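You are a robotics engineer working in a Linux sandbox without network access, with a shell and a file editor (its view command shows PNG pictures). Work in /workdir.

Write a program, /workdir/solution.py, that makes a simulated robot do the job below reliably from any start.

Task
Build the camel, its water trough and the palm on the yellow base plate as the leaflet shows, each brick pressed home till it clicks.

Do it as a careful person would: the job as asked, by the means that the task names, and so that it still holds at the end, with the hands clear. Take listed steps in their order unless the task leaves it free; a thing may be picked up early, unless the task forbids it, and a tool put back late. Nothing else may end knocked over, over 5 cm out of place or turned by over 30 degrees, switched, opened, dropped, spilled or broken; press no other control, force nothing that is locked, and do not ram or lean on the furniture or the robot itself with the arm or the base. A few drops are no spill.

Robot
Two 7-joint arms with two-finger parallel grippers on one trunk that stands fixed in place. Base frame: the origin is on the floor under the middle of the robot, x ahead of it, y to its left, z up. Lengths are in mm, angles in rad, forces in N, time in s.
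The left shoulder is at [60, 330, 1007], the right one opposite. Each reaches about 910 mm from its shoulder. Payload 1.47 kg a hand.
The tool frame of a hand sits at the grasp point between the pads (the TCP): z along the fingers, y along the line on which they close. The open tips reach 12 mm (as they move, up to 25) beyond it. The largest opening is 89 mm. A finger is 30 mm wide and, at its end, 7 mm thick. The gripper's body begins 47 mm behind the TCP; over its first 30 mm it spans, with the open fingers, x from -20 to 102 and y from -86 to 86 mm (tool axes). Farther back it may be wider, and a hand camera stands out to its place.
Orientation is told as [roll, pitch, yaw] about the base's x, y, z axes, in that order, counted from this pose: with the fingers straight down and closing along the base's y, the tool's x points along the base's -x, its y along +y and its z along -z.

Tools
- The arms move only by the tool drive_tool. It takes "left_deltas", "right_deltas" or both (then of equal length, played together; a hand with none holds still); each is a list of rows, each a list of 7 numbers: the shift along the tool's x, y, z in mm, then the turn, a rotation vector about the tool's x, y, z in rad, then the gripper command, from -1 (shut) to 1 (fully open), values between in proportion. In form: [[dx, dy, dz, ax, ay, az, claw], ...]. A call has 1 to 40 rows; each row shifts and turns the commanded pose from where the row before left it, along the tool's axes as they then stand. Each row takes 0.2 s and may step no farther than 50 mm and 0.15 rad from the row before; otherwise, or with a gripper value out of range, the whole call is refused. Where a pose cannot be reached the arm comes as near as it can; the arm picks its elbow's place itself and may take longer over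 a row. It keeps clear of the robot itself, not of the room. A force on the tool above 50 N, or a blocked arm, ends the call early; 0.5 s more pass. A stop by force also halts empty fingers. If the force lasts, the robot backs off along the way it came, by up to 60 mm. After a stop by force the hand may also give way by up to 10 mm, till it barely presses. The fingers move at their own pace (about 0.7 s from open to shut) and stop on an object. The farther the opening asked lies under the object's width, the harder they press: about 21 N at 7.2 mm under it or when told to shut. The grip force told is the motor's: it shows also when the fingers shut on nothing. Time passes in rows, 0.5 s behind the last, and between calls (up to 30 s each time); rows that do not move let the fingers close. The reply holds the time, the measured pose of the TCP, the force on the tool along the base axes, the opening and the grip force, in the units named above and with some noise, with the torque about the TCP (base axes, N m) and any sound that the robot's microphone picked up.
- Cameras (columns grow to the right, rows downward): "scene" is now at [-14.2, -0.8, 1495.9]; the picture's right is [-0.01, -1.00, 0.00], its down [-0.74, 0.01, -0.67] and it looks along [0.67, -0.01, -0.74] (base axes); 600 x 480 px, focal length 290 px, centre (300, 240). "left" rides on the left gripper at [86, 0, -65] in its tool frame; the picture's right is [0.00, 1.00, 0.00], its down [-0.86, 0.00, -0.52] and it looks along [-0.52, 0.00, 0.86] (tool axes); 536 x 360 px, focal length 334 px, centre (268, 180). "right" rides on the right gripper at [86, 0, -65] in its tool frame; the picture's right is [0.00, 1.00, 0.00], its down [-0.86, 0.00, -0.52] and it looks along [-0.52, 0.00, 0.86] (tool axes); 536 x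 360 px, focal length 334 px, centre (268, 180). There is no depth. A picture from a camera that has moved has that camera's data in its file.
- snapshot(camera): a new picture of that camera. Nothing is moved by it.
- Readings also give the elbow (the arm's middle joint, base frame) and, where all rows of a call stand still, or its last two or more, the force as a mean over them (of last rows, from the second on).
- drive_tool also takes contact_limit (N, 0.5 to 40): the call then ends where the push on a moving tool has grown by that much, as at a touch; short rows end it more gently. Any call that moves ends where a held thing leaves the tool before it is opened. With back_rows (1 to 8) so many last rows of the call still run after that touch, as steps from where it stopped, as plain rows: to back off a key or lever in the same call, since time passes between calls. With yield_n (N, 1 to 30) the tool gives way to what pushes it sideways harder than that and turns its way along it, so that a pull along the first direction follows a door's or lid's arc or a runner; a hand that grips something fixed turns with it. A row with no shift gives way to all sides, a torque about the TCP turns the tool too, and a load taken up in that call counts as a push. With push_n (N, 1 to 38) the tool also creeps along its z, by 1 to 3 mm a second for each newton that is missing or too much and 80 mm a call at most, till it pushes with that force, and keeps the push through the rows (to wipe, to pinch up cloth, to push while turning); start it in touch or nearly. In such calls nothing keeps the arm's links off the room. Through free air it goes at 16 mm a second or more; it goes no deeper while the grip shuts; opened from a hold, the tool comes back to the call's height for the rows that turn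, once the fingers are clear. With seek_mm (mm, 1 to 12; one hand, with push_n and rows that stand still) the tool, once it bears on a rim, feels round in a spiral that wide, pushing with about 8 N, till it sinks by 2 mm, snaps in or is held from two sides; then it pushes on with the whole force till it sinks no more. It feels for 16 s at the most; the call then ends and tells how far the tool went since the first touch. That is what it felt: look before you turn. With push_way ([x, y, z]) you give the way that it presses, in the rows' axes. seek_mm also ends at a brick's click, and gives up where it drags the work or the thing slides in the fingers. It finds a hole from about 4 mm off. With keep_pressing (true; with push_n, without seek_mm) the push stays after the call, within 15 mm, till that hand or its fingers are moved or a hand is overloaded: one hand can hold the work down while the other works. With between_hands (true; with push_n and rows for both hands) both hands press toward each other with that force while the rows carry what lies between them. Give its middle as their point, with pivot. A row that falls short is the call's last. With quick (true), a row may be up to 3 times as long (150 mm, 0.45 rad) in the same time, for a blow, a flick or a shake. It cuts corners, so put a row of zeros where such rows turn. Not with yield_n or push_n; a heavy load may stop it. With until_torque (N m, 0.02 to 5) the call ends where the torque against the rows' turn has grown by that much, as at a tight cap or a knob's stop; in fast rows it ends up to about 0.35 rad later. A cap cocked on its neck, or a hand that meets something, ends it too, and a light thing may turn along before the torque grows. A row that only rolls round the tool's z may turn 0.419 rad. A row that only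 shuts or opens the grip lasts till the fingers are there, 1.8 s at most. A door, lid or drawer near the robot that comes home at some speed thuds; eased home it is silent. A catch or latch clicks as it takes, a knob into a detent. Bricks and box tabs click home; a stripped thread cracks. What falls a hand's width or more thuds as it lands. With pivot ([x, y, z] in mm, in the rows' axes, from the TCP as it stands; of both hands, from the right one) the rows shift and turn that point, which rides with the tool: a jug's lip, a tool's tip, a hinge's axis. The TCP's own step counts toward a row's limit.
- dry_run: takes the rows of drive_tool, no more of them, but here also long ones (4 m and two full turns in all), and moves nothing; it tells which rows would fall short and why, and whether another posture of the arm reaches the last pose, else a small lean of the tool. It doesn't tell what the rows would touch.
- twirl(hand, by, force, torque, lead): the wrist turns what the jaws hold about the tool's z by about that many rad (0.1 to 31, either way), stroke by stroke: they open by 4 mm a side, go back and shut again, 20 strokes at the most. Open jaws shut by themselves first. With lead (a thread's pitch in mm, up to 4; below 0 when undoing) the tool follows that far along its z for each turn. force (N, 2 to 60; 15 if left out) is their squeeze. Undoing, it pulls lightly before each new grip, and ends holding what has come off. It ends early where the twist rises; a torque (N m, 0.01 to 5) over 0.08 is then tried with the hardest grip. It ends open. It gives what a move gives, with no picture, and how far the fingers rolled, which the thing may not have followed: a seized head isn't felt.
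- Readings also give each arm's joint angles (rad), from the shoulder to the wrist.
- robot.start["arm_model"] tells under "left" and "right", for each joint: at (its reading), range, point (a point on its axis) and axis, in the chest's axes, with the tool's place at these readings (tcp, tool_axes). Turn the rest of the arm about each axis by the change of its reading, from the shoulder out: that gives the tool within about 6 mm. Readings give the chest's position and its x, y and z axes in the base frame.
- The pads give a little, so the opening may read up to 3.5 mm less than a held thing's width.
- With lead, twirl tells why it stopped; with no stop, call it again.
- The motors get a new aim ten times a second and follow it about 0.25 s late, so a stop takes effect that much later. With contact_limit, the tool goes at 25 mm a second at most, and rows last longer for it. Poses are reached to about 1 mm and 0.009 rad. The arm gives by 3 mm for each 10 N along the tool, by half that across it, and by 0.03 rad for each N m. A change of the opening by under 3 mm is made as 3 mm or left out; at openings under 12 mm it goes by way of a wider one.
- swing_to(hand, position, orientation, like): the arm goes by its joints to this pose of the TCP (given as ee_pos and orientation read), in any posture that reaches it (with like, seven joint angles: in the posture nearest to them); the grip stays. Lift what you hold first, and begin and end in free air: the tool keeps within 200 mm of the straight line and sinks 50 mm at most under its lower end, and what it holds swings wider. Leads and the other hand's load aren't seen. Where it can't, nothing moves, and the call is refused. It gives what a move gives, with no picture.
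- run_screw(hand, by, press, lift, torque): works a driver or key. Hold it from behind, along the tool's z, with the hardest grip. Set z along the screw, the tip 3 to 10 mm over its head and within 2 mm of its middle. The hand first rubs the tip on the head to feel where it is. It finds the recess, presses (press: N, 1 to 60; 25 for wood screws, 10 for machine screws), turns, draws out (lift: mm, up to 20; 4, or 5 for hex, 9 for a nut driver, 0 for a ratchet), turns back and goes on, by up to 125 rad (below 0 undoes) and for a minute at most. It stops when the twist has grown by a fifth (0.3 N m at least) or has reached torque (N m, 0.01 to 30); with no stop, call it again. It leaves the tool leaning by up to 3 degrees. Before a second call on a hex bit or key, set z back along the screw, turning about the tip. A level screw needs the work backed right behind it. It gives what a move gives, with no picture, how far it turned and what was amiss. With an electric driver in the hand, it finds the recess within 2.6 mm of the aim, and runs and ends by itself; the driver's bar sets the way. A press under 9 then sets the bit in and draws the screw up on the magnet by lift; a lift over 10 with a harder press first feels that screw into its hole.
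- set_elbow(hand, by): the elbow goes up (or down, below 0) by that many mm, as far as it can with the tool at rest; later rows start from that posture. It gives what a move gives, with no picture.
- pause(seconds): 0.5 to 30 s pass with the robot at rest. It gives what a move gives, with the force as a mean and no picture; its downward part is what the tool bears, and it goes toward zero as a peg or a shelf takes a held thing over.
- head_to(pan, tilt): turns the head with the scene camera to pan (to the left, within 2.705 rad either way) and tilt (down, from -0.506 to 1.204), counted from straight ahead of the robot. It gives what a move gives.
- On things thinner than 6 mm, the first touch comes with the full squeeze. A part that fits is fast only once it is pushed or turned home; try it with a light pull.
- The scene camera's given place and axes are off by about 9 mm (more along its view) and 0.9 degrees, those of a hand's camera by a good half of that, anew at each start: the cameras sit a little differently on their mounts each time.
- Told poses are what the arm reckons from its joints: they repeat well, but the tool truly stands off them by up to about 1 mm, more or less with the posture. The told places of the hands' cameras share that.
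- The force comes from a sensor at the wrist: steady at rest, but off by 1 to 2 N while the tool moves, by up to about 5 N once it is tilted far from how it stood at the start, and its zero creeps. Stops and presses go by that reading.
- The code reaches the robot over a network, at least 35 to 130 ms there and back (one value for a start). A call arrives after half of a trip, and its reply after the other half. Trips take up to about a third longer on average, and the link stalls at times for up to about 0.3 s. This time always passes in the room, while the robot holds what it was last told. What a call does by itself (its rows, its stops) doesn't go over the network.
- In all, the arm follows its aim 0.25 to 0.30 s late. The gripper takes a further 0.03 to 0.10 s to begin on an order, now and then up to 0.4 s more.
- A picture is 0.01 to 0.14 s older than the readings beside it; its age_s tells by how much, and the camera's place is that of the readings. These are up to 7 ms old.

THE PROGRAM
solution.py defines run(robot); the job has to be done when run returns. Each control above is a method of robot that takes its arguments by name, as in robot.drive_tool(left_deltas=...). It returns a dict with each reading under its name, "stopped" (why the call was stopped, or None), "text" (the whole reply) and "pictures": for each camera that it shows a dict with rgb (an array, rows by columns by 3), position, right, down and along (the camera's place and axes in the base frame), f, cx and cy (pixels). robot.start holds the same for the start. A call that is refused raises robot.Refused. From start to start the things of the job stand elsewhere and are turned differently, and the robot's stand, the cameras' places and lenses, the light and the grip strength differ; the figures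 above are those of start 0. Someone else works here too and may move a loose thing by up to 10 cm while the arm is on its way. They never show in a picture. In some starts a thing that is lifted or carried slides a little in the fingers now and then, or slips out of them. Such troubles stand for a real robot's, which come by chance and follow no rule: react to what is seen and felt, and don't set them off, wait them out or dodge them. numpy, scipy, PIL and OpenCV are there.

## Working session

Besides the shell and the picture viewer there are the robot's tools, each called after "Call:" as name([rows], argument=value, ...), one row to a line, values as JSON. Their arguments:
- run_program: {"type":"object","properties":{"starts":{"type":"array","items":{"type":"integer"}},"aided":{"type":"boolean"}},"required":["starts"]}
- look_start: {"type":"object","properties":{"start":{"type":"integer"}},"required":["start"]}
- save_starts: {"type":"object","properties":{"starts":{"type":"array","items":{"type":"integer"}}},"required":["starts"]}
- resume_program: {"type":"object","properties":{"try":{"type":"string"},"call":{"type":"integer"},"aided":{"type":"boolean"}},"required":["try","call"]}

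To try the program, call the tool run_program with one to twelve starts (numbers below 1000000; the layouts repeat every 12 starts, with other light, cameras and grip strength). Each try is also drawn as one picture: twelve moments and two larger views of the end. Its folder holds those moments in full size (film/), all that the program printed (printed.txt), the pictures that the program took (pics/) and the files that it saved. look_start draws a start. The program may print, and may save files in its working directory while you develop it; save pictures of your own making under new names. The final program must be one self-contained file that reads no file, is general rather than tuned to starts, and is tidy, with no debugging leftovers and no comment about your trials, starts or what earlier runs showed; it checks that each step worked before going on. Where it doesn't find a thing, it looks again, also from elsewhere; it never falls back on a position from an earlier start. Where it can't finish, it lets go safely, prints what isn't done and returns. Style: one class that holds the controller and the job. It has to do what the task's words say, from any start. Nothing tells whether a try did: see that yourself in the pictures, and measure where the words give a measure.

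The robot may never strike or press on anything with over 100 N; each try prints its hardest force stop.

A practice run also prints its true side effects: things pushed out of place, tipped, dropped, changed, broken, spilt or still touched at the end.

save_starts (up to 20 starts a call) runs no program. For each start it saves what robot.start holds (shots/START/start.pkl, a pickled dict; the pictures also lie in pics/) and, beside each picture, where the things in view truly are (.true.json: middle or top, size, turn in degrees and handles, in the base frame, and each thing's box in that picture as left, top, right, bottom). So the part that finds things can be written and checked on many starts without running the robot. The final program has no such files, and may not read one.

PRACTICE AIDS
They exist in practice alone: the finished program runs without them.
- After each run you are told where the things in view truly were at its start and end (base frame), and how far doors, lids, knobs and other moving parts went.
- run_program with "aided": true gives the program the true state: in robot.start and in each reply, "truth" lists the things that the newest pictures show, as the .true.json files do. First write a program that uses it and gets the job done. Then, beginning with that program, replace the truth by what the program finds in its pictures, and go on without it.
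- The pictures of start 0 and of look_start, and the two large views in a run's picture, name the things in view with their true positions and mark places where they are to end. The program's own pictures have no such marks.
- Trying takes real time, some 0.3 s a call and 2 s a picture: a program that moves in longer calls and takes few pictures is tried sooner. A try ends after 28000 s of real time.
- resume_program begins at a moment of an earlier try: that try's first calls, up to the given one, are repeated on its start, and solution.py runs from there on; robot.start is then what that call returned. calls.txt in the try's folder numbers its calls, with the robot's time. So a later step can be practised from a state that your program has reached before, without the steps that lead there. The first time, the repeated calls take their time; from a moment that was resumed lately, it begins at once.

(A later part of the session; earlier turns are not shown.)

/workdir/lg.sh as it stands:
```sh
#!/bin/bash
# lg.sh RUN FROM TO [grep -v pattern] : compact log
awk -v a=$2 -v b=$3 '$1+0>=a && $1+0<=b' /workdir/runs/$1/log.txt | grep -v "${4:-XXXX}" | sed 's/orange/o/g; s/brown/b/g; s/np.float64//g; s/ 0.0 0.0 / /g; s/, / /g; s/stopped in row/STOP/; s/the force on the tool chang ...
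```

```bash
cd /workdir && for s in 19 17; do echo "--- $s"; n=$(grep -m1 "line_up False" runs/018_start$s/log.txt | awk '{print $1}'); ./lg.sh 018_start$s $((n-12)) $((n+48)) "LOOK\|survey\|spot_model\|REL\|let_go" 170 | head -42; done; echo; for s in 15 20 22; do n=$(grep -m1 "line_up False" runs/018_start$s/log.txt | awk '{print $1}'); ./lg.sh 018_start$s $((n-3)) $n "LOOK" 170 | grep "hold\|model"; done
```

```text
--- 19
 493 660.5 model True [596.95 14.71 741.26 0.11 -0.05 -91.44] q 0.59
 493 660.5 < standing_proud -0.27
 493 660.5 == ADVANCE step 13 o 2x3 sloped brick cpu 85
 493 660.5 > pick right <o 2x3 sloped [566.73 -394.26 741.06 -95.96]> [-8.0 0.0 29.0 180.0 0.0 0.0] [8.0 -0.0 29.0 -180.0 0.0 0.0]
 496 665.3 table 8 new [] gone [] 3.0s
 501 672.8 < pick True
 501 672.8 > line_up right way(right <o 2x3 sloped [566.85 -394.49 741.06 -95.15]> grip[-8.0 0.0 29.0 180.0 0.0 0.0] cost 0)
 504 677.1 hold True [ 6.91 0.47 28.5 ] change [-2.25 0.41 0.54 -0.06 3.88 0.21] q 0.60
 504 677.1 model True [597.05 14.6 741.23 0.06 -0.02 -91.45] q 0.70
 504 677.1 < line_up False
 504 677.1 == ADVANCE step 13 o 2x3 sloped brick cpu 87
 504 677.1 > put_down
 507 682.7 hold True [ 7. 0.72 28.49] change [-0.02 0.19 0.02 -0.06 0.22 0.19] q 0.74
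 509 687.1 . r 8 [572.3 -397.5 771.9] F [0.3 -0.2 0.6] M [0.0 0.05 0.01] w 31.7 g 27.9 STOP 7 (right hand): touch
 511 689.6 == ADVANCE step 13 o 2x3 sloped brick cpu 88
 511 689.6 > pick right <o 2x3 sloped [571.29 -402.28 741.06 -94.93]> [-8.0 0.0 29.0 180.0 0.0 0.0] [8.0 -0.0 29.0 -180.0 0.0 0.0]
 519 699.5 < pick True
 519 699.5 > line_up right way(right <o 2x3 sloped [571.41 -402.9 741.06 -95.03]> grip[-8.0 0.0 29.0 180.0 0.0 0.0] cost 0)
 522 703.7 hold True [ 8.48 0.49 28.99] change [-0.16 0.46 0.04 -0.02 0.12 0.11] q 0.55
 522 703.7 model True [596.98 14.4 741.22 0.03 -0.01 -91.41] q 0.71
 525 706.6 hold True [ 8.28 0.29 28.75] change [-2.17 -0.21 0.41 -0.01 3.95 0.01] q 0.63
 525 706.6 model True [597.14 14.39 741.1 0.04 -0.03 -91.4] q 0.70
 525 706.6 < line_up False
 525 706.6 == ADVANCE step 13 o 2x3 sloped brick cpu 92
 525 706.6 > put_down
 528 712.1 hold True [ 9.15 0.89 28.63] change [1.11 0.55 -0.19 -0.06 -0.5 0.19] q 0.70
 530 716.4 . r 8 [572.4 -394.8 772.1] F [0.3 -0.1 0.7] M [0.01 0.05 0.02] w 31.7 g 27.9 STOP 6 (right hand): touch
 532 718.9 == ADVANCE step 13 o 2x3 sloped brick cpu 92
 532 718.9 > pick right <o 2x3 sloped [570.94 -402.03 741.06 -95.22]> [-8.0 0.0 29.0 180.0 0.0 0.0] [8.0 -0.0 29.0 -180.0 0.0 0.0]
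 535 721.0 table 8 new [] gone [] 2.2s
 540 727.9 < pick True
 540 727.9 > line_up right way(right <o 2x3 sloped [571.23 -401.15 741.06 -95.42]> grip[-8.0 0.0 29.0 180.0 0.0 0.0] cost 0)
 543 732.1 hold True [ 8.32 0.44 28.51] change [0.1 0.41 0.05 -0.03 0.22 0.09] q 0.55
 543 732.1 model True [597.13 14.55 741.06 0.06 -0.0 -91.4] q 0.69
 546 735.1 hold True [ 8.53 0.67 28.17] change [-2.1 0.19 0.44 -0.03 4.7 0.13] q 0.64
 546 735.1 model True [597.07 14.7 741.07 0.07 -0.01 -91.44] q 0.70
 546 735.1 < line_up False
 546 735.1 == ADVANCE step 13 o 2x3 sloped brick cpu 95
 546 735.1 > put_down
 549 740.7 hold True [ 8.48 0.73 28.05] change [-0.02 0.04 -0.13 -0.01 -0.06 0.1] q 0.74
 551 745.0 . r 8 [571.6 -395.9 772.0] F [0.2 -0.4 0.9] M [0.01 0.09 0.02] w 31.7 g 28.0 STOP 7 (right hand): touch
--- 17
 248 344.4 model True [596.11 25.75 740.77 -0.03 -0.04 -89.45] q 0.69
 248 344.4 < standing_proud -0.46
 248 344.4 == ADVANCE step 6 o 2x8 brick cpu 52
 248 344.4 > pick left <o 2x8 [653.39 233.17 740.66 84.11]> [16.0 0.0 29.0 180.0 0.0 180.0] [16.0 -0.0 29.0 180.0 0.0 180.0]
 257 361.3 < pick True
 257 361.3 > line_up left way(left <o 2x8 [653.11 233.2 740.66 84.11]> grip[16.0 0.0 29.0 180.0 0.0 180.0] cost 0)
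 260 364.6 hold True [16.58 0.29 30.77] change [1.26 0.34 1.45 -0.03 -3.64 -0.23] q 0.80
 260 364.6 model True [596.87 25.89 740.83 -0.04 -0.01 -89.56] q 0.78
 260 364.6 < line_up False
 260 364.6 == ADVANCE step 6 o 2x8 brick cpu 54
 260 364.6 > put_down
 263 369.7 hold True [16.39 0.33 30.86] change [-0.17 0.0 0.08 -0.08 -0.05 -0.01] q 0.82
 265 374.7 . l 8 [710.3 159.1 770.6] F [0.3 0.2 0.2] M [-0.02 0.07 0.01] w 31.4 g 28.3 STOP 8 (left hand): touch
 267 377.1 == ADVANCE step 6 o 2x8 brick cpu 55
 267 377.1 > pick left <o 2x8 [708.15 140.84 740.66 84.35]> [16.0 0.0 29.0 180.0 0.0 180.0] [16.0 -0.0 29.0 180.0 0.0 180.0]
 275 387.0 < pick True
 275 387.0 > line_up left way(left <o 2x8 [708.35 140.58 740.66 84.31]> grip[16.0 0.0 29.0 180.0 0.0 180.0] cost 0)
 278 390.4 hold True [15.06 0.36 28.87] change [-0.14 0.47 0.14 0.12 -0.07 -0.21] q 0.77
 278 390.4 model True [596.9 25.86 740.75 -0.03 -0.04 -89.56] q 0.78
 278 390.4 < line_up True
 278 390.4 > press left [597.04 73.4 813.92 179.85 -0.11 -89.77]
 283 397.0 == ADVANCE step 6 o 2x8 brick cpu 58
 283 397.0 > put_down
 286 400.8 hold True [14.4 0.31 31.82] change [1.2 -0.07 2.06 -0.05 -3.64 -0.0] q 0.83
 286 400.8 table 14 new [] gone [] 3.9s
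 288 408.2 . l 8 [710.4 155.1 772.1] F [0.0 0.6 0.6] M [-0.17 0.03 0.0] w 31.4 g 27.7 STOP 8 (left hand): touch
 290 410.6 == ADVANCE step 6 o 2x8 brick cpu 61
 290 410.6 > pick left <o 2x8 [708.25 138.86 740.66 84.3]> [16.0 0.0 29.0 180.0 0.0 180.0] [16.0 -0.0 29.0 180.0 0.0 180.0]
 293 412.9 table 15 new [] gone [] 5.3s
 298 424.6 < pick True
 298 424.6 > line_up left way(left <o 2x8 [708.05 138.87 740.66 84.38]> grip[16.0 0.0 29.0 180.0 0.0 180.0] cost 0)
 301 427.7 hold True [16.66 0.31 29.14] change [0.46 0.36 0.61 -0.01 -0.2 -0.21] q 0.74
 301 427.7 model False [596.9 25.86 740.75 -0.03 -0.04 -89.56] q -0.01
 301 427.7 > find_model left
 304 433.6 < find_model <view>
 307 440.0 hold True [17.05 0.14 28.77] change [0.33 -0.19 -0.34 -0.03 0.11 0.05] q 0.77
 307 440.0 model True [630.94 49.76 741.13 -0.04 0.03 -92.21] q 0.78
 307 440.0 < line_up True
 307 440.0 > press left [633.07 99.17 814.25 180.0 -0.07 -92.38]

 680 1235.9 hold True [ 8.43 -0.02 29.15] change [-2.06 0.03 1.03 0.05 4.1 -0.11] q 0.68
 680 1235.9 model True [598.56 0.84 739.98 -0.06 -0.03 -87.75] q 0.69
 525 711.1 hold True [ 7.85 0.59 29.13] change [-1.81 -0.13 0.73 0.05 3.3 -0.12] q 0.62
 525 711.1 model True [596.5 27.12 740.46 -0.07 0.01 -90.94] q 0.69
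 528 714.0 hold True [ 7.34 0.75 29.06] change [-0.68 0.15 -0.02 -0.01 0.34 -0.01] q 0.59
 528 714.0 model True [596.43 27.09 740.58 -0.02 -0.04 -90.9] q 0.70
 432 658.0 hold True [-1.43 -0.41 29.47] change [-1.78 -0.43 0.29 -0.03 3.61 0.05] q 0.67
 432 658.0 model True [596.88 8.94 740.45 -0.1 -0.0 -90.55] q 0.68
```

```bash
cd /workdir && cat e_7e.py && cat ed.py && cat mk.sh && wc -l a_vis.py b_core.py c_job.py dev.py
```

```text
from ed import Ed
e=Ed('a_vis.py')
e.rep('''    left, right = np.percentile(y[abs(x - np.polyval(line, y)) < 25], (100, 0))
''','''    edge = y[abs(x - np.polyval(line, y)) < 12]
    right, left = max(np.split(edge, np.flatnonzero(np.diff(edge) > 150) + 1), key=len)[[0, -1]]
''')
e.save()
e=Ed('b_core.py')
e.between('''    def hunt(self, wanted, spots=()):''',None,'''    def stray_spots(self, views, wanted):
        """The places of the four stray patches that are most like the brick."""
        found, spots = [], []
        for view in views:
            if view is not None and view.marked is not None:
                depth = self.strays(view, wanted.colour)
                pixel = np.unravel_index(depth.argmax(), depth.shape)
                found.append((depth[pixel], ground(view, pixel[::-1], self.table + 12)))
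        for depth, spot in sorted(found, key=lambda patch: -patch[0]):
            if depth > 2.7 and all(norm(spot - other) > 60 for other in spots):
                spots.append(spot)
        return spots[:4]

    def hunt(self, wanted, spots=()):
        """Looks for a missing brick at the spots, all over the table, at kinds listed too often and on the model."""
        with suppress(RuntimeError):
            self.find_model(self.active or "right")
        if any(self.seek(wanted, spot) for spot in spots):
            return
        self.headings.append(self.headings.pop(0))
        self.loose, views = [brick for brick in self.loose if not brick.fallen], []
        for brick in self.loose:
            doubt(brick)
        for hand in self.nearest_hands(self.pose(self.active or "right")):
            if self.lacks(wanted):
                views += self.survey(hand, self.headings)
        surplus = Counter(map(name, self.loose)) - self.needed()
        for brick in sorted(self.loose, key=lambda brick: brick.place[1, 3]):
            if self.lacks(wanted) and name(brick) in surplus:
                doubt(brick)
                views.append(self.overview(self.nearest_hands(brick.place)[0], brick.place[:3, 3], 230))
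                if views[-1] is not None:
                    self.read_table(views[-1])
        for spot in self.stray_spots(views, wanted) + [self.plate[:3, 3]]:
            if self.lacks(wanted):
                self.seek(wanted, spot)
''')
e.save()
e=Ed('c_job.py')
e.rep('''        view, fits = self.look(hand), []
        lifted = view.tool @ self.held.hold
''','''        view, fits = self.look(hand), []
        self.fit_hold(view)
        lifted = view.tool @ self.held.hold
''')
e.between('''    def seat_brick(self, hand, way):''','''    def standing_proud(''','''    def seat_brick(self, hand, way):
        """Presses the held brick onto its studs; true once it holds on to them, if only part of the way.

        The picture tells least about the brick's distance from the camera. Where the brick comes to
        rest on top of the studs, the height of that touch tells the rest.
        """
        nearer = 0.6
        for nudge in ((0, 0), (0, 0), (-0.4, 0), (0.4, 0), (0, 0.5), (0, -0.5)):
            if not self.line_up(hand, way):
                return False
            sight = (86, 0, -50) - self.held.hold[:3, 3]
            sight /= norm(sight)
            goal = self.plate @ flat(*nudge, 0) @ way.seat @ inv(flat(*nearer * sight) @ self.held.hold)
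            result = self.press(hand, goal)
            if result is not None:
                if result.clicked or result.sunk > 0.5 or self.held.shape == "2x8":
                    return True
                nearer = np.clip(nearer + (result.level - STUD_HEIGHT) / sight[2], -1, 2)
            resting = self.pose(hand)
            self.withdraw(hand, 7)
            if self.hangs_on(hand, way):
                self.move(hand, resting, step=3, contact_limit=3)
                return True
        return False

''')
e.rep("if self.seat_brick(hand, way) is None:","if not self.seat_brick(hand, way):")
e.save()
class Ed:
    def __init__(s,f): s.f=f; s.s=open(f).read()
    def rep(s,a,b):
        assert s.s.count(a)==1,(s.s.count(a),a); s.s=s.s.replace(a,b); return s
    def between(s,a,b,new):
        assert s.s.count(a)==1,(s.s.count(a),a); i=s.s.index(a); j=s.s.index(b,i+len(a)) if b else len(s.s); s.s=s.s[:i]+new+s.s[j:]; return s
    def save(s): open(s.f,'w').write(s.s)
#!/bin/bash
# mk.sh final | mk.sh dev ["PROBE=True; STOP=3"] [RUNDIR CALL]
cd /workdir
if [ "$1" = final ]; then cat a_vis.py b_core.py c_job.py > solution.py; else
cat a_vis.py b_core.py c_job.py dev.py > solution.py; echo "$2" >> solution.py
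if [ -n "$3" ]; then python -c "
import pickle,base64
st=pickle.load(open('$3/dev.pkl','rb'))[1][$4]
print('RESUME=%r'%base64.b64encode(pickle.dumps(st)))" >> solution.py; fi; fi
python -c "import solution" && wc -l solution.py
  467 a_vis.py
  771 b_core.py
  489 c_job.py
  117 dev.py
 1844 total
```

```bash
cd /workdir && sed -i "0,/Ed('a_vis.py')/s//Ed('b_core.py')/" e_7e.py && python e_7e.py && cat a_vis.py
```

```text
"""Builds the brick camel, its water trough and the palm on the yellow base plate.

Everything is found by fitting edge models of the parts to camera pictures. Lengths are in mm,
poses are 4x4 matrices in the base frame unless said otherwise.
"""
from collections import Counter
from contextlib import suppress
from copy import copy
from functools import cache
from itertools import islice, product
from types import SimpleNamespace

import cv2
import numpy as np
from numpy.linalg import inv, norm
from scipy.optimize import least_squares
from scipy.spatial import ConvexHull
from scipy.spatial.transform import Rotation

PITCH, HEIGHT, PLATE_HEIGHT, LIP = 16.0, 19.2, 6.4, 4.8
STUD_HEIGHT, STUD_RADIUS, HOLE_RADIUS, PLAY = 4.2, 4.7, 2.9, 0.2
WALL, TUBE_RADII = 3.0, (4.6, 6.6)
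EDGE, HOLE, RIM, FOOT = range(4)
SAME, UP = np.eye(4), np.array([0.0, 0.0, 1.0])


# ---------------------------------------------------------------- geometry

def frame(position=(0, 0, 0), turn=(0, 0, 0)):
    """A pose from a position and a rotation vector."""
    pose = np.eye(4)
    pose[:3, :3] = Rotation.from_rotvec(np.array(turn, float)).as_matrix()
    pose[:3, 3] = position
    return pose


def flat(x, y, z, yaw=0.0):
    c, s = np.cos(yaw), np.sin(yaw)
    return np.array([[c, -s, 0, x], [s, c, 0, y], [0, 0, 1, z], [0, 0, 0, 1.0]])


def raised(pose, height):
    return flat(0, 0, height) @ pose


def apply(pose, points):
    return np.asarray(points) @ pose[:3, :3].T + pose[:3, 3]


def turn_of(pose):
    return Rotation.from_matrix(pose[:3, :3]).as_rotvec()


def yaw_of(pose):
    return np.arctan2(pose[1, 0], pose[0, 0])


def wrapped(angle):
    return (angle + np.pi) % (2 * np.pi) - np.pi


def facing(pose, way):
    """The pose, turned about if its x points against the level way."""
    return pose if pose[:2, 0] @ way > 0 else pose @ flat(0, 0, 0, np.pi)


def apart(one, other):
    """The level distance between two poses."""
    return norm(one[:2, 3] - other[:2, 3])


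def prism(outline, half_width, studs=(), tubes=(), marks=()):
    """The model of an x-z outline drawn out along y, with studs, tubes underneath and marks (start, end, face)."""
    outline, studs = np.array(outline, float), np.reshape(studs, (-1, 3))
    sides = np.roll(outline, -1, 0) - outline
    normals = np.c_[sides[:, 1], np.zeros(len(sides)), -sides[:, 0]] / norm(sides, axis=1, keepdims=True)
    rings = [np.insert(outline, 1, y, axis=1) for y in (-half_width, half_width)]
    flanks = np.array([[0, -1.0, 0], [0, 1.0, 0]])
    lines = [(np.array(start), np.array(end), normals[face], normals[face]) for start, end, face in marks]
    for i in range(len(outline)):
        lines.append((rings[0][i], rings[1][i], normals[i - 1], normals[i]))
        lines += [(ring[i], ring[(i + 1) % len(ring)], normals[i], flank) for ring, flank in zip(rings, flanks)]
    rows = []
    for start, end, one, other in lines:
        length = norm(end - start)
        along = (end - start) / length
        rows += [np.r_[start + along * s, along, one, other, EDGE]
                 for s in np.linspace(1.2, length - 1.2, max(2, int(length / 2)))]
    for angle in np.arange(12) * np.pi / 6:
        out = np.array([np.cos(angle), np.sin(angle), 0])
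        along = np.cross(UP, out)
        for stud in studs:
            rows += [np.r_[stud + out * HOLE_RADIUS + UP * STUD_HEIGHT, along, UP, UP, HOLE],
                     np.r_[stud + out * STUD_RADIUS + UP * (STUD_HEIGHT - 0.3), along, UP, UP, RIM],
                     np.r_[stud + out * STUD_RADIUS, along, out, out, FOOT]]
        rows += [np.r_[tube + out * radius, along, -UP, -UP, EDGE] for tube, radius in product(tubes, TUBE_RADII)]
    rows = np.array(rows)
    planes = np.vstack([np.c_[normals, (normals * rings[0]).sum(1)], np.c_[flanks, [half_width] * 2]])
    outer = np.vstack(rings + [rows[rows[:, 12] == RIM, :3] + 0.3 * UP])
    outer = outer[ConvexHull(outer).vertices]
    bounds = np.c_[planes[:, :3], (outer @ planes[:, :3].T).max(0)]
    return SimpleNamespace(corners=np.vstack(rings), outer=outer, planes=planes, bounds=bounds, studs=studs,
                           half=np.array([outline[:, 0].max(), half_width]), points=rows[:, :3],
                           tangents=rows[:, 3:6], one=rows[:, 6:9], other=rows[:, 9:12], kinds=rows[:, 12])


def brick_model(along, across, height=HEIGHT, sloped=False):
    """A brick with its origin in the middle of its underside; a slope falls towards +x."""
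    a, b = along * PITCH / 2 - PLAY, across * PITCH / 2 - PLAY
    outline = [(-a, 0), (a, 0), (a, height), (-a, height)]
    if sloped:
        outline[2:3] = [(a, LIP), (PITCH - a - PLAY, height)]
    studs = [((i + 0.5 - along / 2) * PITCH, (j + 0.5 - across / 2) * PITCH, height)
             for i in range(1 if sloped else along) for j in range(across)]
    tubes = [((i - along / 2) * PITCH, 0, 0) for i in range(1, along)]
    hollow = [(x * (a - WALL), y * (b - WALL), 0) for x, y in ((1, 1), (-1, 1), (-1, -1), (1, -1))]
    return prism(outline, b, studs, tubes, [(hollow[i - 1], hollow[i], 0) for i in range(4)])


def leaflet_model():
    """The leaflet's tent with the panel lines on its front; the origin is mid-front on the table."""
    up = np.array([np.sin(np.pi / 6), 0, np.cos(np.pi / 6)])
    lines = [(202, s, -202, s) for s in (11, 98, 184, 271)] + [(y, 11, y, 271) for y in (202, 101, -202)]
    lines += [(0, 98, 0, 271), (-101, 98, -101, 271), (-50, 11, -50, 98)]
    marks = [(up * s + (0, y, 0), up * t + (0, v, 0), 2) for y, s, v, t in lines]
    return prism([(0, 0), (606 * up[0], 0), 303 * up[::2]], 210, marks=marks)


MODELS = {"plate": brick_model(14, 4, PLATE_HEIGHT), "2x2": brick_model(2, 2), "2x4": brick_model(4, 2),
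          "2x8": brick_model(8, 2), "2x2 sloped": brick_model(2, 2, sloped=True),
          "2x3 sloped": brick_model(3, 2, sloped=True), "leaflet": leaflet_model()}


def behind_hull(points, eye, planes):
    """Which points a convex body (rows: outward normal, distance) hides from the eye."""
    start = points @ planes[:, :3].T - planes[:, 3] + 0.05
    rate = (eye - points) @ planes[:, :3].T
    with np.errstate(divide="ignore", invalid="ignore"):
        crossing = -start / rate
    enter = np.where(rate < 0, crossing, 0).max(1)
    leave = np.where(rate >= 0, crossing, 1).min(1)
    return leave > np.maximum(enter, 0)


def behind_part(points, eye, shape, margin):
    """Which points (in the part's frame) its body or studs hide from the eye."""
    model = MODELS[shape]
    hidden = behind_hull(points, eye, model.planes + [0, 0, 0, margin])
    if not len(model.studs):
        return hidden
    ray = eye - points
    levels = model.studs[0, 2] + np.array([0, STUD_HEIGHT - 0.5])
    with np.errstate(divide="ignore", invalid="ignore"):
        span = np.sort(np.clip((levels - points[:, 2:]) / ray[:, 2:], 0, 1))
    offset = model.studs[None, :, :2] - points[:, None, :2]
    nearest = (offset * ray[:, None, :2]).sum(2) / ((ray[:, :2] ** 2).sum(1, keepdims=True) + 1e-9)
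    nearest = np.clip(nearest, span[:, :1], span[:, 1:])
    gap = norm(offset - nearest[..., None] * ray[:, None, :2], axis=2).min(1)
    return hidden | ((gap < STUD_RADIUS - 0.1 + margin) & (span[:, 1] > span[:, 0]))


# ---------------------------------------------------------------- pictures

def make_view(picture, mount=SAME):
    """A picture with its camera pose, its field of edge directions and a mask of usable pixels."""
    axes = np.stack([picture["right"], picture["down"], picture["along"]], 1)
    camera = frame(picture["position"], Rotation.from_matrix(axes).as_rotvec()) @ mount
    rgb = picture["rgb"].astype(np.float32)
    smooth = cv2.GaussianBlur(np.sqrt(rgb + 8) * 16, (0, 0), 0.7)
    gx, gy = (cv2.Sobel(smooth, -1, i, 1 - i, scale=1 / 8) for i in (1, 0))
    xx, yy, xy = (cv2.GaussianBlur(t.mean(2), (0, 0), 0.6) for t in (gx * gx, gy * gy, gx * gy))
    unclipped = (xx + yy)[rgb.min(2) <= max(249, np.percentile(rgb.min(2), 10))]
    floor = np.clip(3 * np.sqrt(np.percentile(unclipped, 40)), 1.5, 4.5)
    free = np.zeros(rgb.shape[:2], np.uint8)
    free[3:-3, 3:-3] = 1
    return SimpleNamespace(rgb=rgb, light=cv2.GaussianBlur((rgb / 255) ** 2, (0, 0), 0.7), floor=floor,
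                           field=np.dstack([xx - yy, 2 * xy]) / (xx + yy + floor ** 2)[..., None], free=free,
                           camera=camera, f=picture["f"], centre=np.array([picture["cx"], picture["cy"]]) - 0.5)


def project(view, points, camera=None):
    local = apply(inv(view.camera if camera is None else camera), points)
    return local[..., :2] / np.maximum(local[..., 2:], 1e-3) * view.f + view.centre


def ground(view, pixels, height):
    """Where the rays through the pixels meet a level plane."""
    rays = np.insert((np.asarray(pixels) - view.centre) / view.f, 2, 1, axis=-1) @ view.camera[:3, :3].T
    return view.camera[:3, 3] + rays * (height - view.camera[2, 3]) / np.minimum(rays[..., 2:], -1e-3)


def ground_map(view, height):
    return ground(view, np.indices(view.free.shape)[::-1].transpose(1, 2, 0), height)


def sample(image, pixels):
    pixels = np.asarray(pixels, np.float32)
    if not pixels.size:
        return np.zeros(pixels.shape[:-1] + image.shape[2:])
    grid = pixels.reshape(-1, pixels.shape[-2], 2)
    values = cv2.remap(image, grid, None, cv2.INTER_LINEAR, borderMode=cv2.BORDER_REPLICATE)
    return values.reshape(pixels.shape[:-1] + image.shape[2:])


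def disc(radius):
    size = 2 * int(round(radius)) + 1
    return cv2.getStructuringElement(cv2.MORPH_ELLIPSE, (size, size))


def shadow(view, points):
    """The pixels that the hull of the points covers."""
    local = apply(inv(view.camera), points)
    front, back = local[local[:, 2] > 5], local[local[:, 2] <= 5]
    mask = np.zeros(view.free.shape, np.uint8)
    if len(front):
        cuts = [p + (q - p) * (p[2] - 5) / (p[2] - q[2]) for p, q in product(front, back)]
        pixels = project(view, np.vstack([front, *cuts]), SAME)
        cv2.fillConvexPoly(mask, cv2.convexHull(np.round(pixels).astype(np.int32)), 1)
    return mask > 0


def silhouette(view, shape, place):
    return shadow(view, apply(place, MODELS[shape].outer))


def visible_edges(view, parts, pose, screens=(), kinds=(EDGE, HOLE, RIM, FOOT)):
    """The edge samples of an assembly (a list of shape, place) that the view can show, in its frame."""
    eye = inv(pose) @ view.camera
    found = []
    for shape, place in parts:
        model = MODELS[shape]
        ray = apply(inv(place), eye[:3, 3]) - model.points
        ray /= norm(ray, axis=1, keepdims=True)
        facing = np.maximum((ray * model.one).sum(1), (ray * model.other).sum(1))
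        keep = (facing > np.where(model.kinds == FOOT, 0.2, 0.05)) & np.isin(model.kinds, kinds)
        found.append(np.c_[apply(place, model.points), model.tangents @ place[:3, :3].T, model.kinds][keep])
    found = np.vstack(found)
    found = found[sample(view.free, project(view, found[:, :3], eye)) > 0]
    blockers = [(*part, 0.0) for part in parts] + [(shape, inv(pose) @ place, 1.0) for shape, place in screens]
    for shape, place, margin in blockers:
        back = inv(place)
        found = found[~behind_part(apply(back, found[:, :3]), apply(back, eye[:3, 3]), shape, margin)]
    return SimpleNamespace(points=found[:, :3], tangents=found[:, 3:6], kinds=found[:, 6])


def edge_pixels(view, edges, eye):
    """The pixels of edge samples and their normals (outward for stud rings)."""
    pixels = project(view, edges.points, eye)
    along = project(view, edges.points + 0.1 * edges.tangents, eye) - pixels
    along /= norm(along, axis=1, keepdims=True) + 1e-9
    return pixels, np.c_[-along[:, 1], along[:, 0]]


def doubled(normals):
    """Directions at twice their angle, as the field of edges holds them: opposite ones are then alike."""
    return np.c_[normals[:, 0] ** 2 - normals[:, 1] ** 2, 2 * normals[:, 0] * normals[:, 1]]


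def nearest_edges(view, pixels, normals, kinds, reach):
    """For each sample the offset of the best picture edge along its normal, and its weight."""
    steps = np.arange(-2 * reach - 1.5, 2 * reach + 1.6, 0.5)
    profile = sample(view.light, pixels[:, None] + steps[None, :, None] * normals[:, None])
    change = (profile[:, 2:] - profile[:, :-2]) * 64 / (profile.mean((1, 2), keepdims=True) + 0.004) ** 0.75
    strength = np.where(kinds[:, None] == HOLE, np.maximum(change.mean(2), 0), np.sqrt((change ** 2).mean(2)))
    before, here, after = strength[:, :-2], strength[:, 1:-1], strength[:, 2:]
    steps = steps[2:-2]
    merit = np.sqrt(here) * np.exp(-0.5 * (steps / reach) ** 2) * ((here > before) & (here >= after))
    pick = np.arange(len(pixels)), merit.argmax(1)
    bend = np.minimum(before[pick] - 2 * here[pick] + after[pick], -1e-6)
    offsets = steps[pick[1]] + 0.25 * np.clip((before[pick] - after[pick]) / bend, -1, 1)
    return offsets, here[pick] ** 2 / (here[pick] ** 2 + (2 * view.floor) ** 2) * (merit[pick] > 0)


def refine(view, parts, pose, spread, screens=(), reaches=(3, 3, 2, 2, 1.5, 1.2, 1.2)):
    """The assembly's pose after an edge fit; spread is its freedom along and about its own axes."""
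    edges = visible_edges(view, parts, pose, screens, (EDGE, HOLE))
    if len(edges.points) < 10:
        return pose
    freedoms = np.diag(np.array(spread, float))[np.array(spread) > 0]
    values, unit = np.zeros(len(freedoms)), np.eye(len(freedoms))

    def moved(by):
        return pose @ frame(*np.split(by @ freedoms, 2))

    for reach in reaches:
        pixels, normals = edge_pixels(view, edges, inv(moved(values)) @ view.camera)
        offsets, weights = nearest_edges(view, pixels, normals, edges.kinds, reach)
        nudged = [project(view, apply(moved(values + 1e-3 * way), edges.points)) for way in unit]
        slopes = np.stack([((other - pixels) * normals).sum(1) * 1e3 for other in nudged], 1)
        step = np.zeros(len(values))
        for _ in range(5):
            trust = weights / (1 + ((offsets - slopes @ step) / (0.4 * reach)) ** 2)
            step = np.linalg.solve(slopes.T @ (slopes * trust[:, None]) + unit, slopes.T @ (trust * offsets) - values)
        values = values + step
    return moved(values)


def agreement(view, parts, pose, screens=(), kinds=(EDGE, HOLE, RIM, FOOT)):
    """How well the picture agrees with each visible edge sample: 1 is a clear edge of the same direction."""
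    pixels, normals = edge_pixels(view, visible_edges(view, parts, pose, screens, kinds), inv(pose) @ view.camera)
    return (sample(view.field, pixels) * doubled(normals)).sum(-1)


def quality(view, parts, pose, screens=()):
    """The mean agreement: about 0.7 where the assembly is, under 0.3 where it isn't."""
    values = agreement(view, parts, pose, screens)
    return values.mean() if len(values) >= 20 else 0.0


def lacks_studs(view, shape, place, screens):
    """Whether the picture is near enough to show that what fits as a brick has no studs on top: it has toppled."""
    holes, walls = (agreement(view, [(shape, SAME)], place, screens, kinds) for kinds in ((HOLE,), (RIM, FOOT)))
    return (norm(view.camera[:3, 3] - place[:3, 3]) < 325 and min(len(holes), len(walls)) > 8
            and holes.mean() + walls.mean() < 0.62)


def search(view, parts, starts, radius, screens=(), coarse=1.5):
    """The best pose near one of the start poses, shifted in its own x-y plane on a grid of coarse pixels."""
    step = max(coarse * norm(view.camera[:3, 3] - starts[0][:3, 3]) / view.f, radius / 60)
    field = cv2.GaussianBlur(view.field, (0, 0), 0.6 * coarse)
    line = np.arange(-int(radius / step), int(radius / step) + 1) * step
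    shifts = np.c_[np.repeat(line, len(line)), np.tile(line, len(line)), np.zeros(len(line) ** 2)]
    best, top = starts[0], -1.0
    for start in starts:
        edges = visible_edges(view, parts, start, screens)
        if len(edges.points) < 20:
            continue
        some = np.random.default_rng(0).permutation(len(edges.points))[:max(160, 40 * int(len(edges.points) ** 0.3))]
        edges = SimpleNamespace(points=edges.points[some], tangents=edges.tangents[some])
        eye = inv(start) @ view.camera
        lens = np.array([[view.f, 0, view.centre[0]], [0, view.f, view.centre[1]], [0, 0, 1]])
        points, moves = np.float32(lens @ apply(inv(eye), edges.points).T), np.float32(lens @ (shifts @ eye[:3, :3]).T)
        u, v, depth = moves[:, :, None] + points[:, None]
        seen = cv2.remap(field, u / depth, v / depth, cv2.INTER_LINEAR).reshape(len(shifts), -1)
        scores = seen @ np.float32(doubled(edge_pixels(view, edges, eye)[1])).ravel() / len(some)
        if scores.max() > top:
            best, top = start @ frame(shifts[scores.argmax()]), scores.max()
    return best


def turned(pose, degrees):
    return [pose @ flat(0, 0, 0, np.radians(angle)) for angle in degrees]


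def symmetries(shape):
    """The turns that leave a part as it is."""
    return turned(SAME, (0,) if "sloped" in shape else (0, 90, 180, 270) if shape == "2x2" else (0, 180))


def locate(view, parts, starts, radius, screens=(), coarse=1.5):
    """Search and refine the pose of an assembly that rests on the table; gives the pose and its quality."""
    pose = search(view, parts, starts, radius, screens, coarse)
    pose = refine(view, parts, pose, (3, 3, 0, 0, 0, 0.08), screens)
    return pose, quality(view, parts, pose, screens)


def stud_steps(pose):
    return [pose @ flat(x * PITCH, y * PITCH, 0) for x, y in ((0, 0), (1, 0), (-1, 0), (0, 1), (0, -1))]


def count_studs(view, parts, pose, screens=()):
    """Studs repeat, so a fit may be whole studs off: shift it until most edges agree."""
    for _ in range(4):
        poses = stud_steps(pose)
        best = np.argmax([(agreement(view, parts, other, screens) - 0.3).sum() for other in poses])
        pose = poses[best]
        if best == 0:
            break
    return pose


def lying_pose(views, shape, middle, table, screens):
    """The pose of a brick that lies in any way about there, and its quality; the first view leads the search."""
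    def agreements(pose):
        return np.concatenate([agreement(view, [(shape, SAME)], pose, screens) for view in views])

    def merit(pose):
        return (agreements(pose) - 0.3).sum()

    def polished(pose, lying):
        for view in views * 2:
            pose = refine(view, [(shape, lying)], pose, (1, 1, 1, 0.05, 0.05, 0.05), screens, (3, 2, 1.5))
        return pose @ lying

    ray, half, fits = middle - views[0].camera[:3, 3], MODELS[shape].half[0], []
    for tilt in np.radians((0, 180, 90, 126, 54, 162, 18, 108, 72, 144, 36)):
        spins = max(4 * round(5 * np.sin(tilt)), 1) if tilt != np.pi / 2 else 8
        for spin in np.radians(np.arange(0, 360 / len(symmetries(shape)), 360 / spins)):
            lying = frame(turn=(0, tilt, 0)) @ flat(0, 0, -HEIGHT / 2, spin)
            resting = table - apply(lying, MODELS[shape].outer)[:, 2].min()
            start = flat(*middle[:2], resting if middle[2] < resting + 20 + half / 3 else middle[2])
            pose = search(views[0], [(shape, lying)], turned(start, np.arange(0, 360, min(10, 320 / half))),
                          half / 3 + 7, screens, 3)
            poses = [frame(ray / norm(ray) * depth) @ pose for depth in np.arange(-15, 11, 2.5)]
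            fits.append(polished(max(poses, key=lambda pose: merit(pose @ lying)), lying))
        best = max(fits, key=merit)
        flips = [frame((0, 0, HEIGHT * (axis[2] == 0) * axis.any()), np.pi * axis) for axis in np.eye(4)[:, :3]]
        for others in (flips, [flat(studs * PITCH, 0, 0) for studs in range(-2, 3)]):
            best = max((polished(best @ other, SAME) for other in others), key=merit)
        if merit(best) > 100 and agreements(best).mean() > 0.66:
            break
    return best, agreements(best).mean() if merit(best) > 10 else 0.0


def balanced(view, mask):
    """The picture's light as a share of that of the bare table, which fills most of the mask."""
    light = view.light[mask]
    return view.light / np.median(light[light.min(1) >= np.median(light.min(1))], 0)


def coloured(light):
    return (light.min(-1) < 0.58 * light.max(-1)) | (light.max(-1) < 0.1)


def hue(light):
    """For warm colours: 0 is red, 0.2 orange or brown, 0.5 yellow. Shade and glare don't change it."""
    return (light[..., 1] - light[..., 2]) / np.maximum(light[..., 0] - light[..., 2], 1e-3)


def yellow(light):
    return (light[..., 2] < 0.4 * light[..., 1]) & (light[..., 0] > light[..., 1]) & (hue(light) > 0.38)


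def purity_of(light):
    """How far each pixel is from grey; glare lowers it."""
    return np.ptp(light, axis=-1) / (light.max(-1) + 0.02)


def colours_of(light):
    """The name of each pixel's colour."""
    purity, shade, strongest = purity_of(light), hue(light), light.argmax(-1)
    tests = {"white": purity < np.where((shade > 0.42) & (shade < 1), 0.38, 0.22),
             "green": strongest == 1, "blue": strongest == 2, "yellow": shade > 0.42,
             "red": (shade < 0.08) & (purity > 0.5), "orange": purity + 1.5 * np.ptp(light, axis=-1) > 1.16}
    return np.select(list(tests.values()), list(tests), "brown")


def patches(view, mask, height, least):
    """The mask's connected patches of over so many square mm on a level plane, largest first.

    Each has its pixels, its area and a pose in its middle with x along its length.
    """
    count, labels = cv2.connectedComponents(mask.astype(np.uint8))
    found = []
    for label in range(1, count):
        pixels = np.argwhere(labels == label)[:, ::-1]
        if len(pixels) > 20:
            spots = ground(view, pixels, height)
            areas = norm(np.cross(ground(view, pixels + (1, 0), height) - spots,
                                  ground(view, pixels + (0, 1), height) - spots), axis=1)
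            middle, size, angle = cv2.minAreaRect(spots[:, :2].astype(np.float32))
            pose = flat(*middle, height, np.radians(angle + 90 * (size[1] > size[0])))
            found.append(SimpleNamespace(mask=labels == label, area=areas.sum(), pose=pose, length=max(size)))
    return sorted((patch for patch in found if patch.area > least), key=lambda patch: -patch.area)


def grown(mask, radius):
    return cv2.dilate(mask.astype(np.uint8), disc(radius)) > 0


def shrunk(mask, radius):
    return ~grown(~mask, radius)


def inwardness(mask):
    """How many pixels deep each pixel lies in the mask."""
    return cv2.distanceTransform(mask.astype(np.uint8), cv2.DIST_L2, 5)
```

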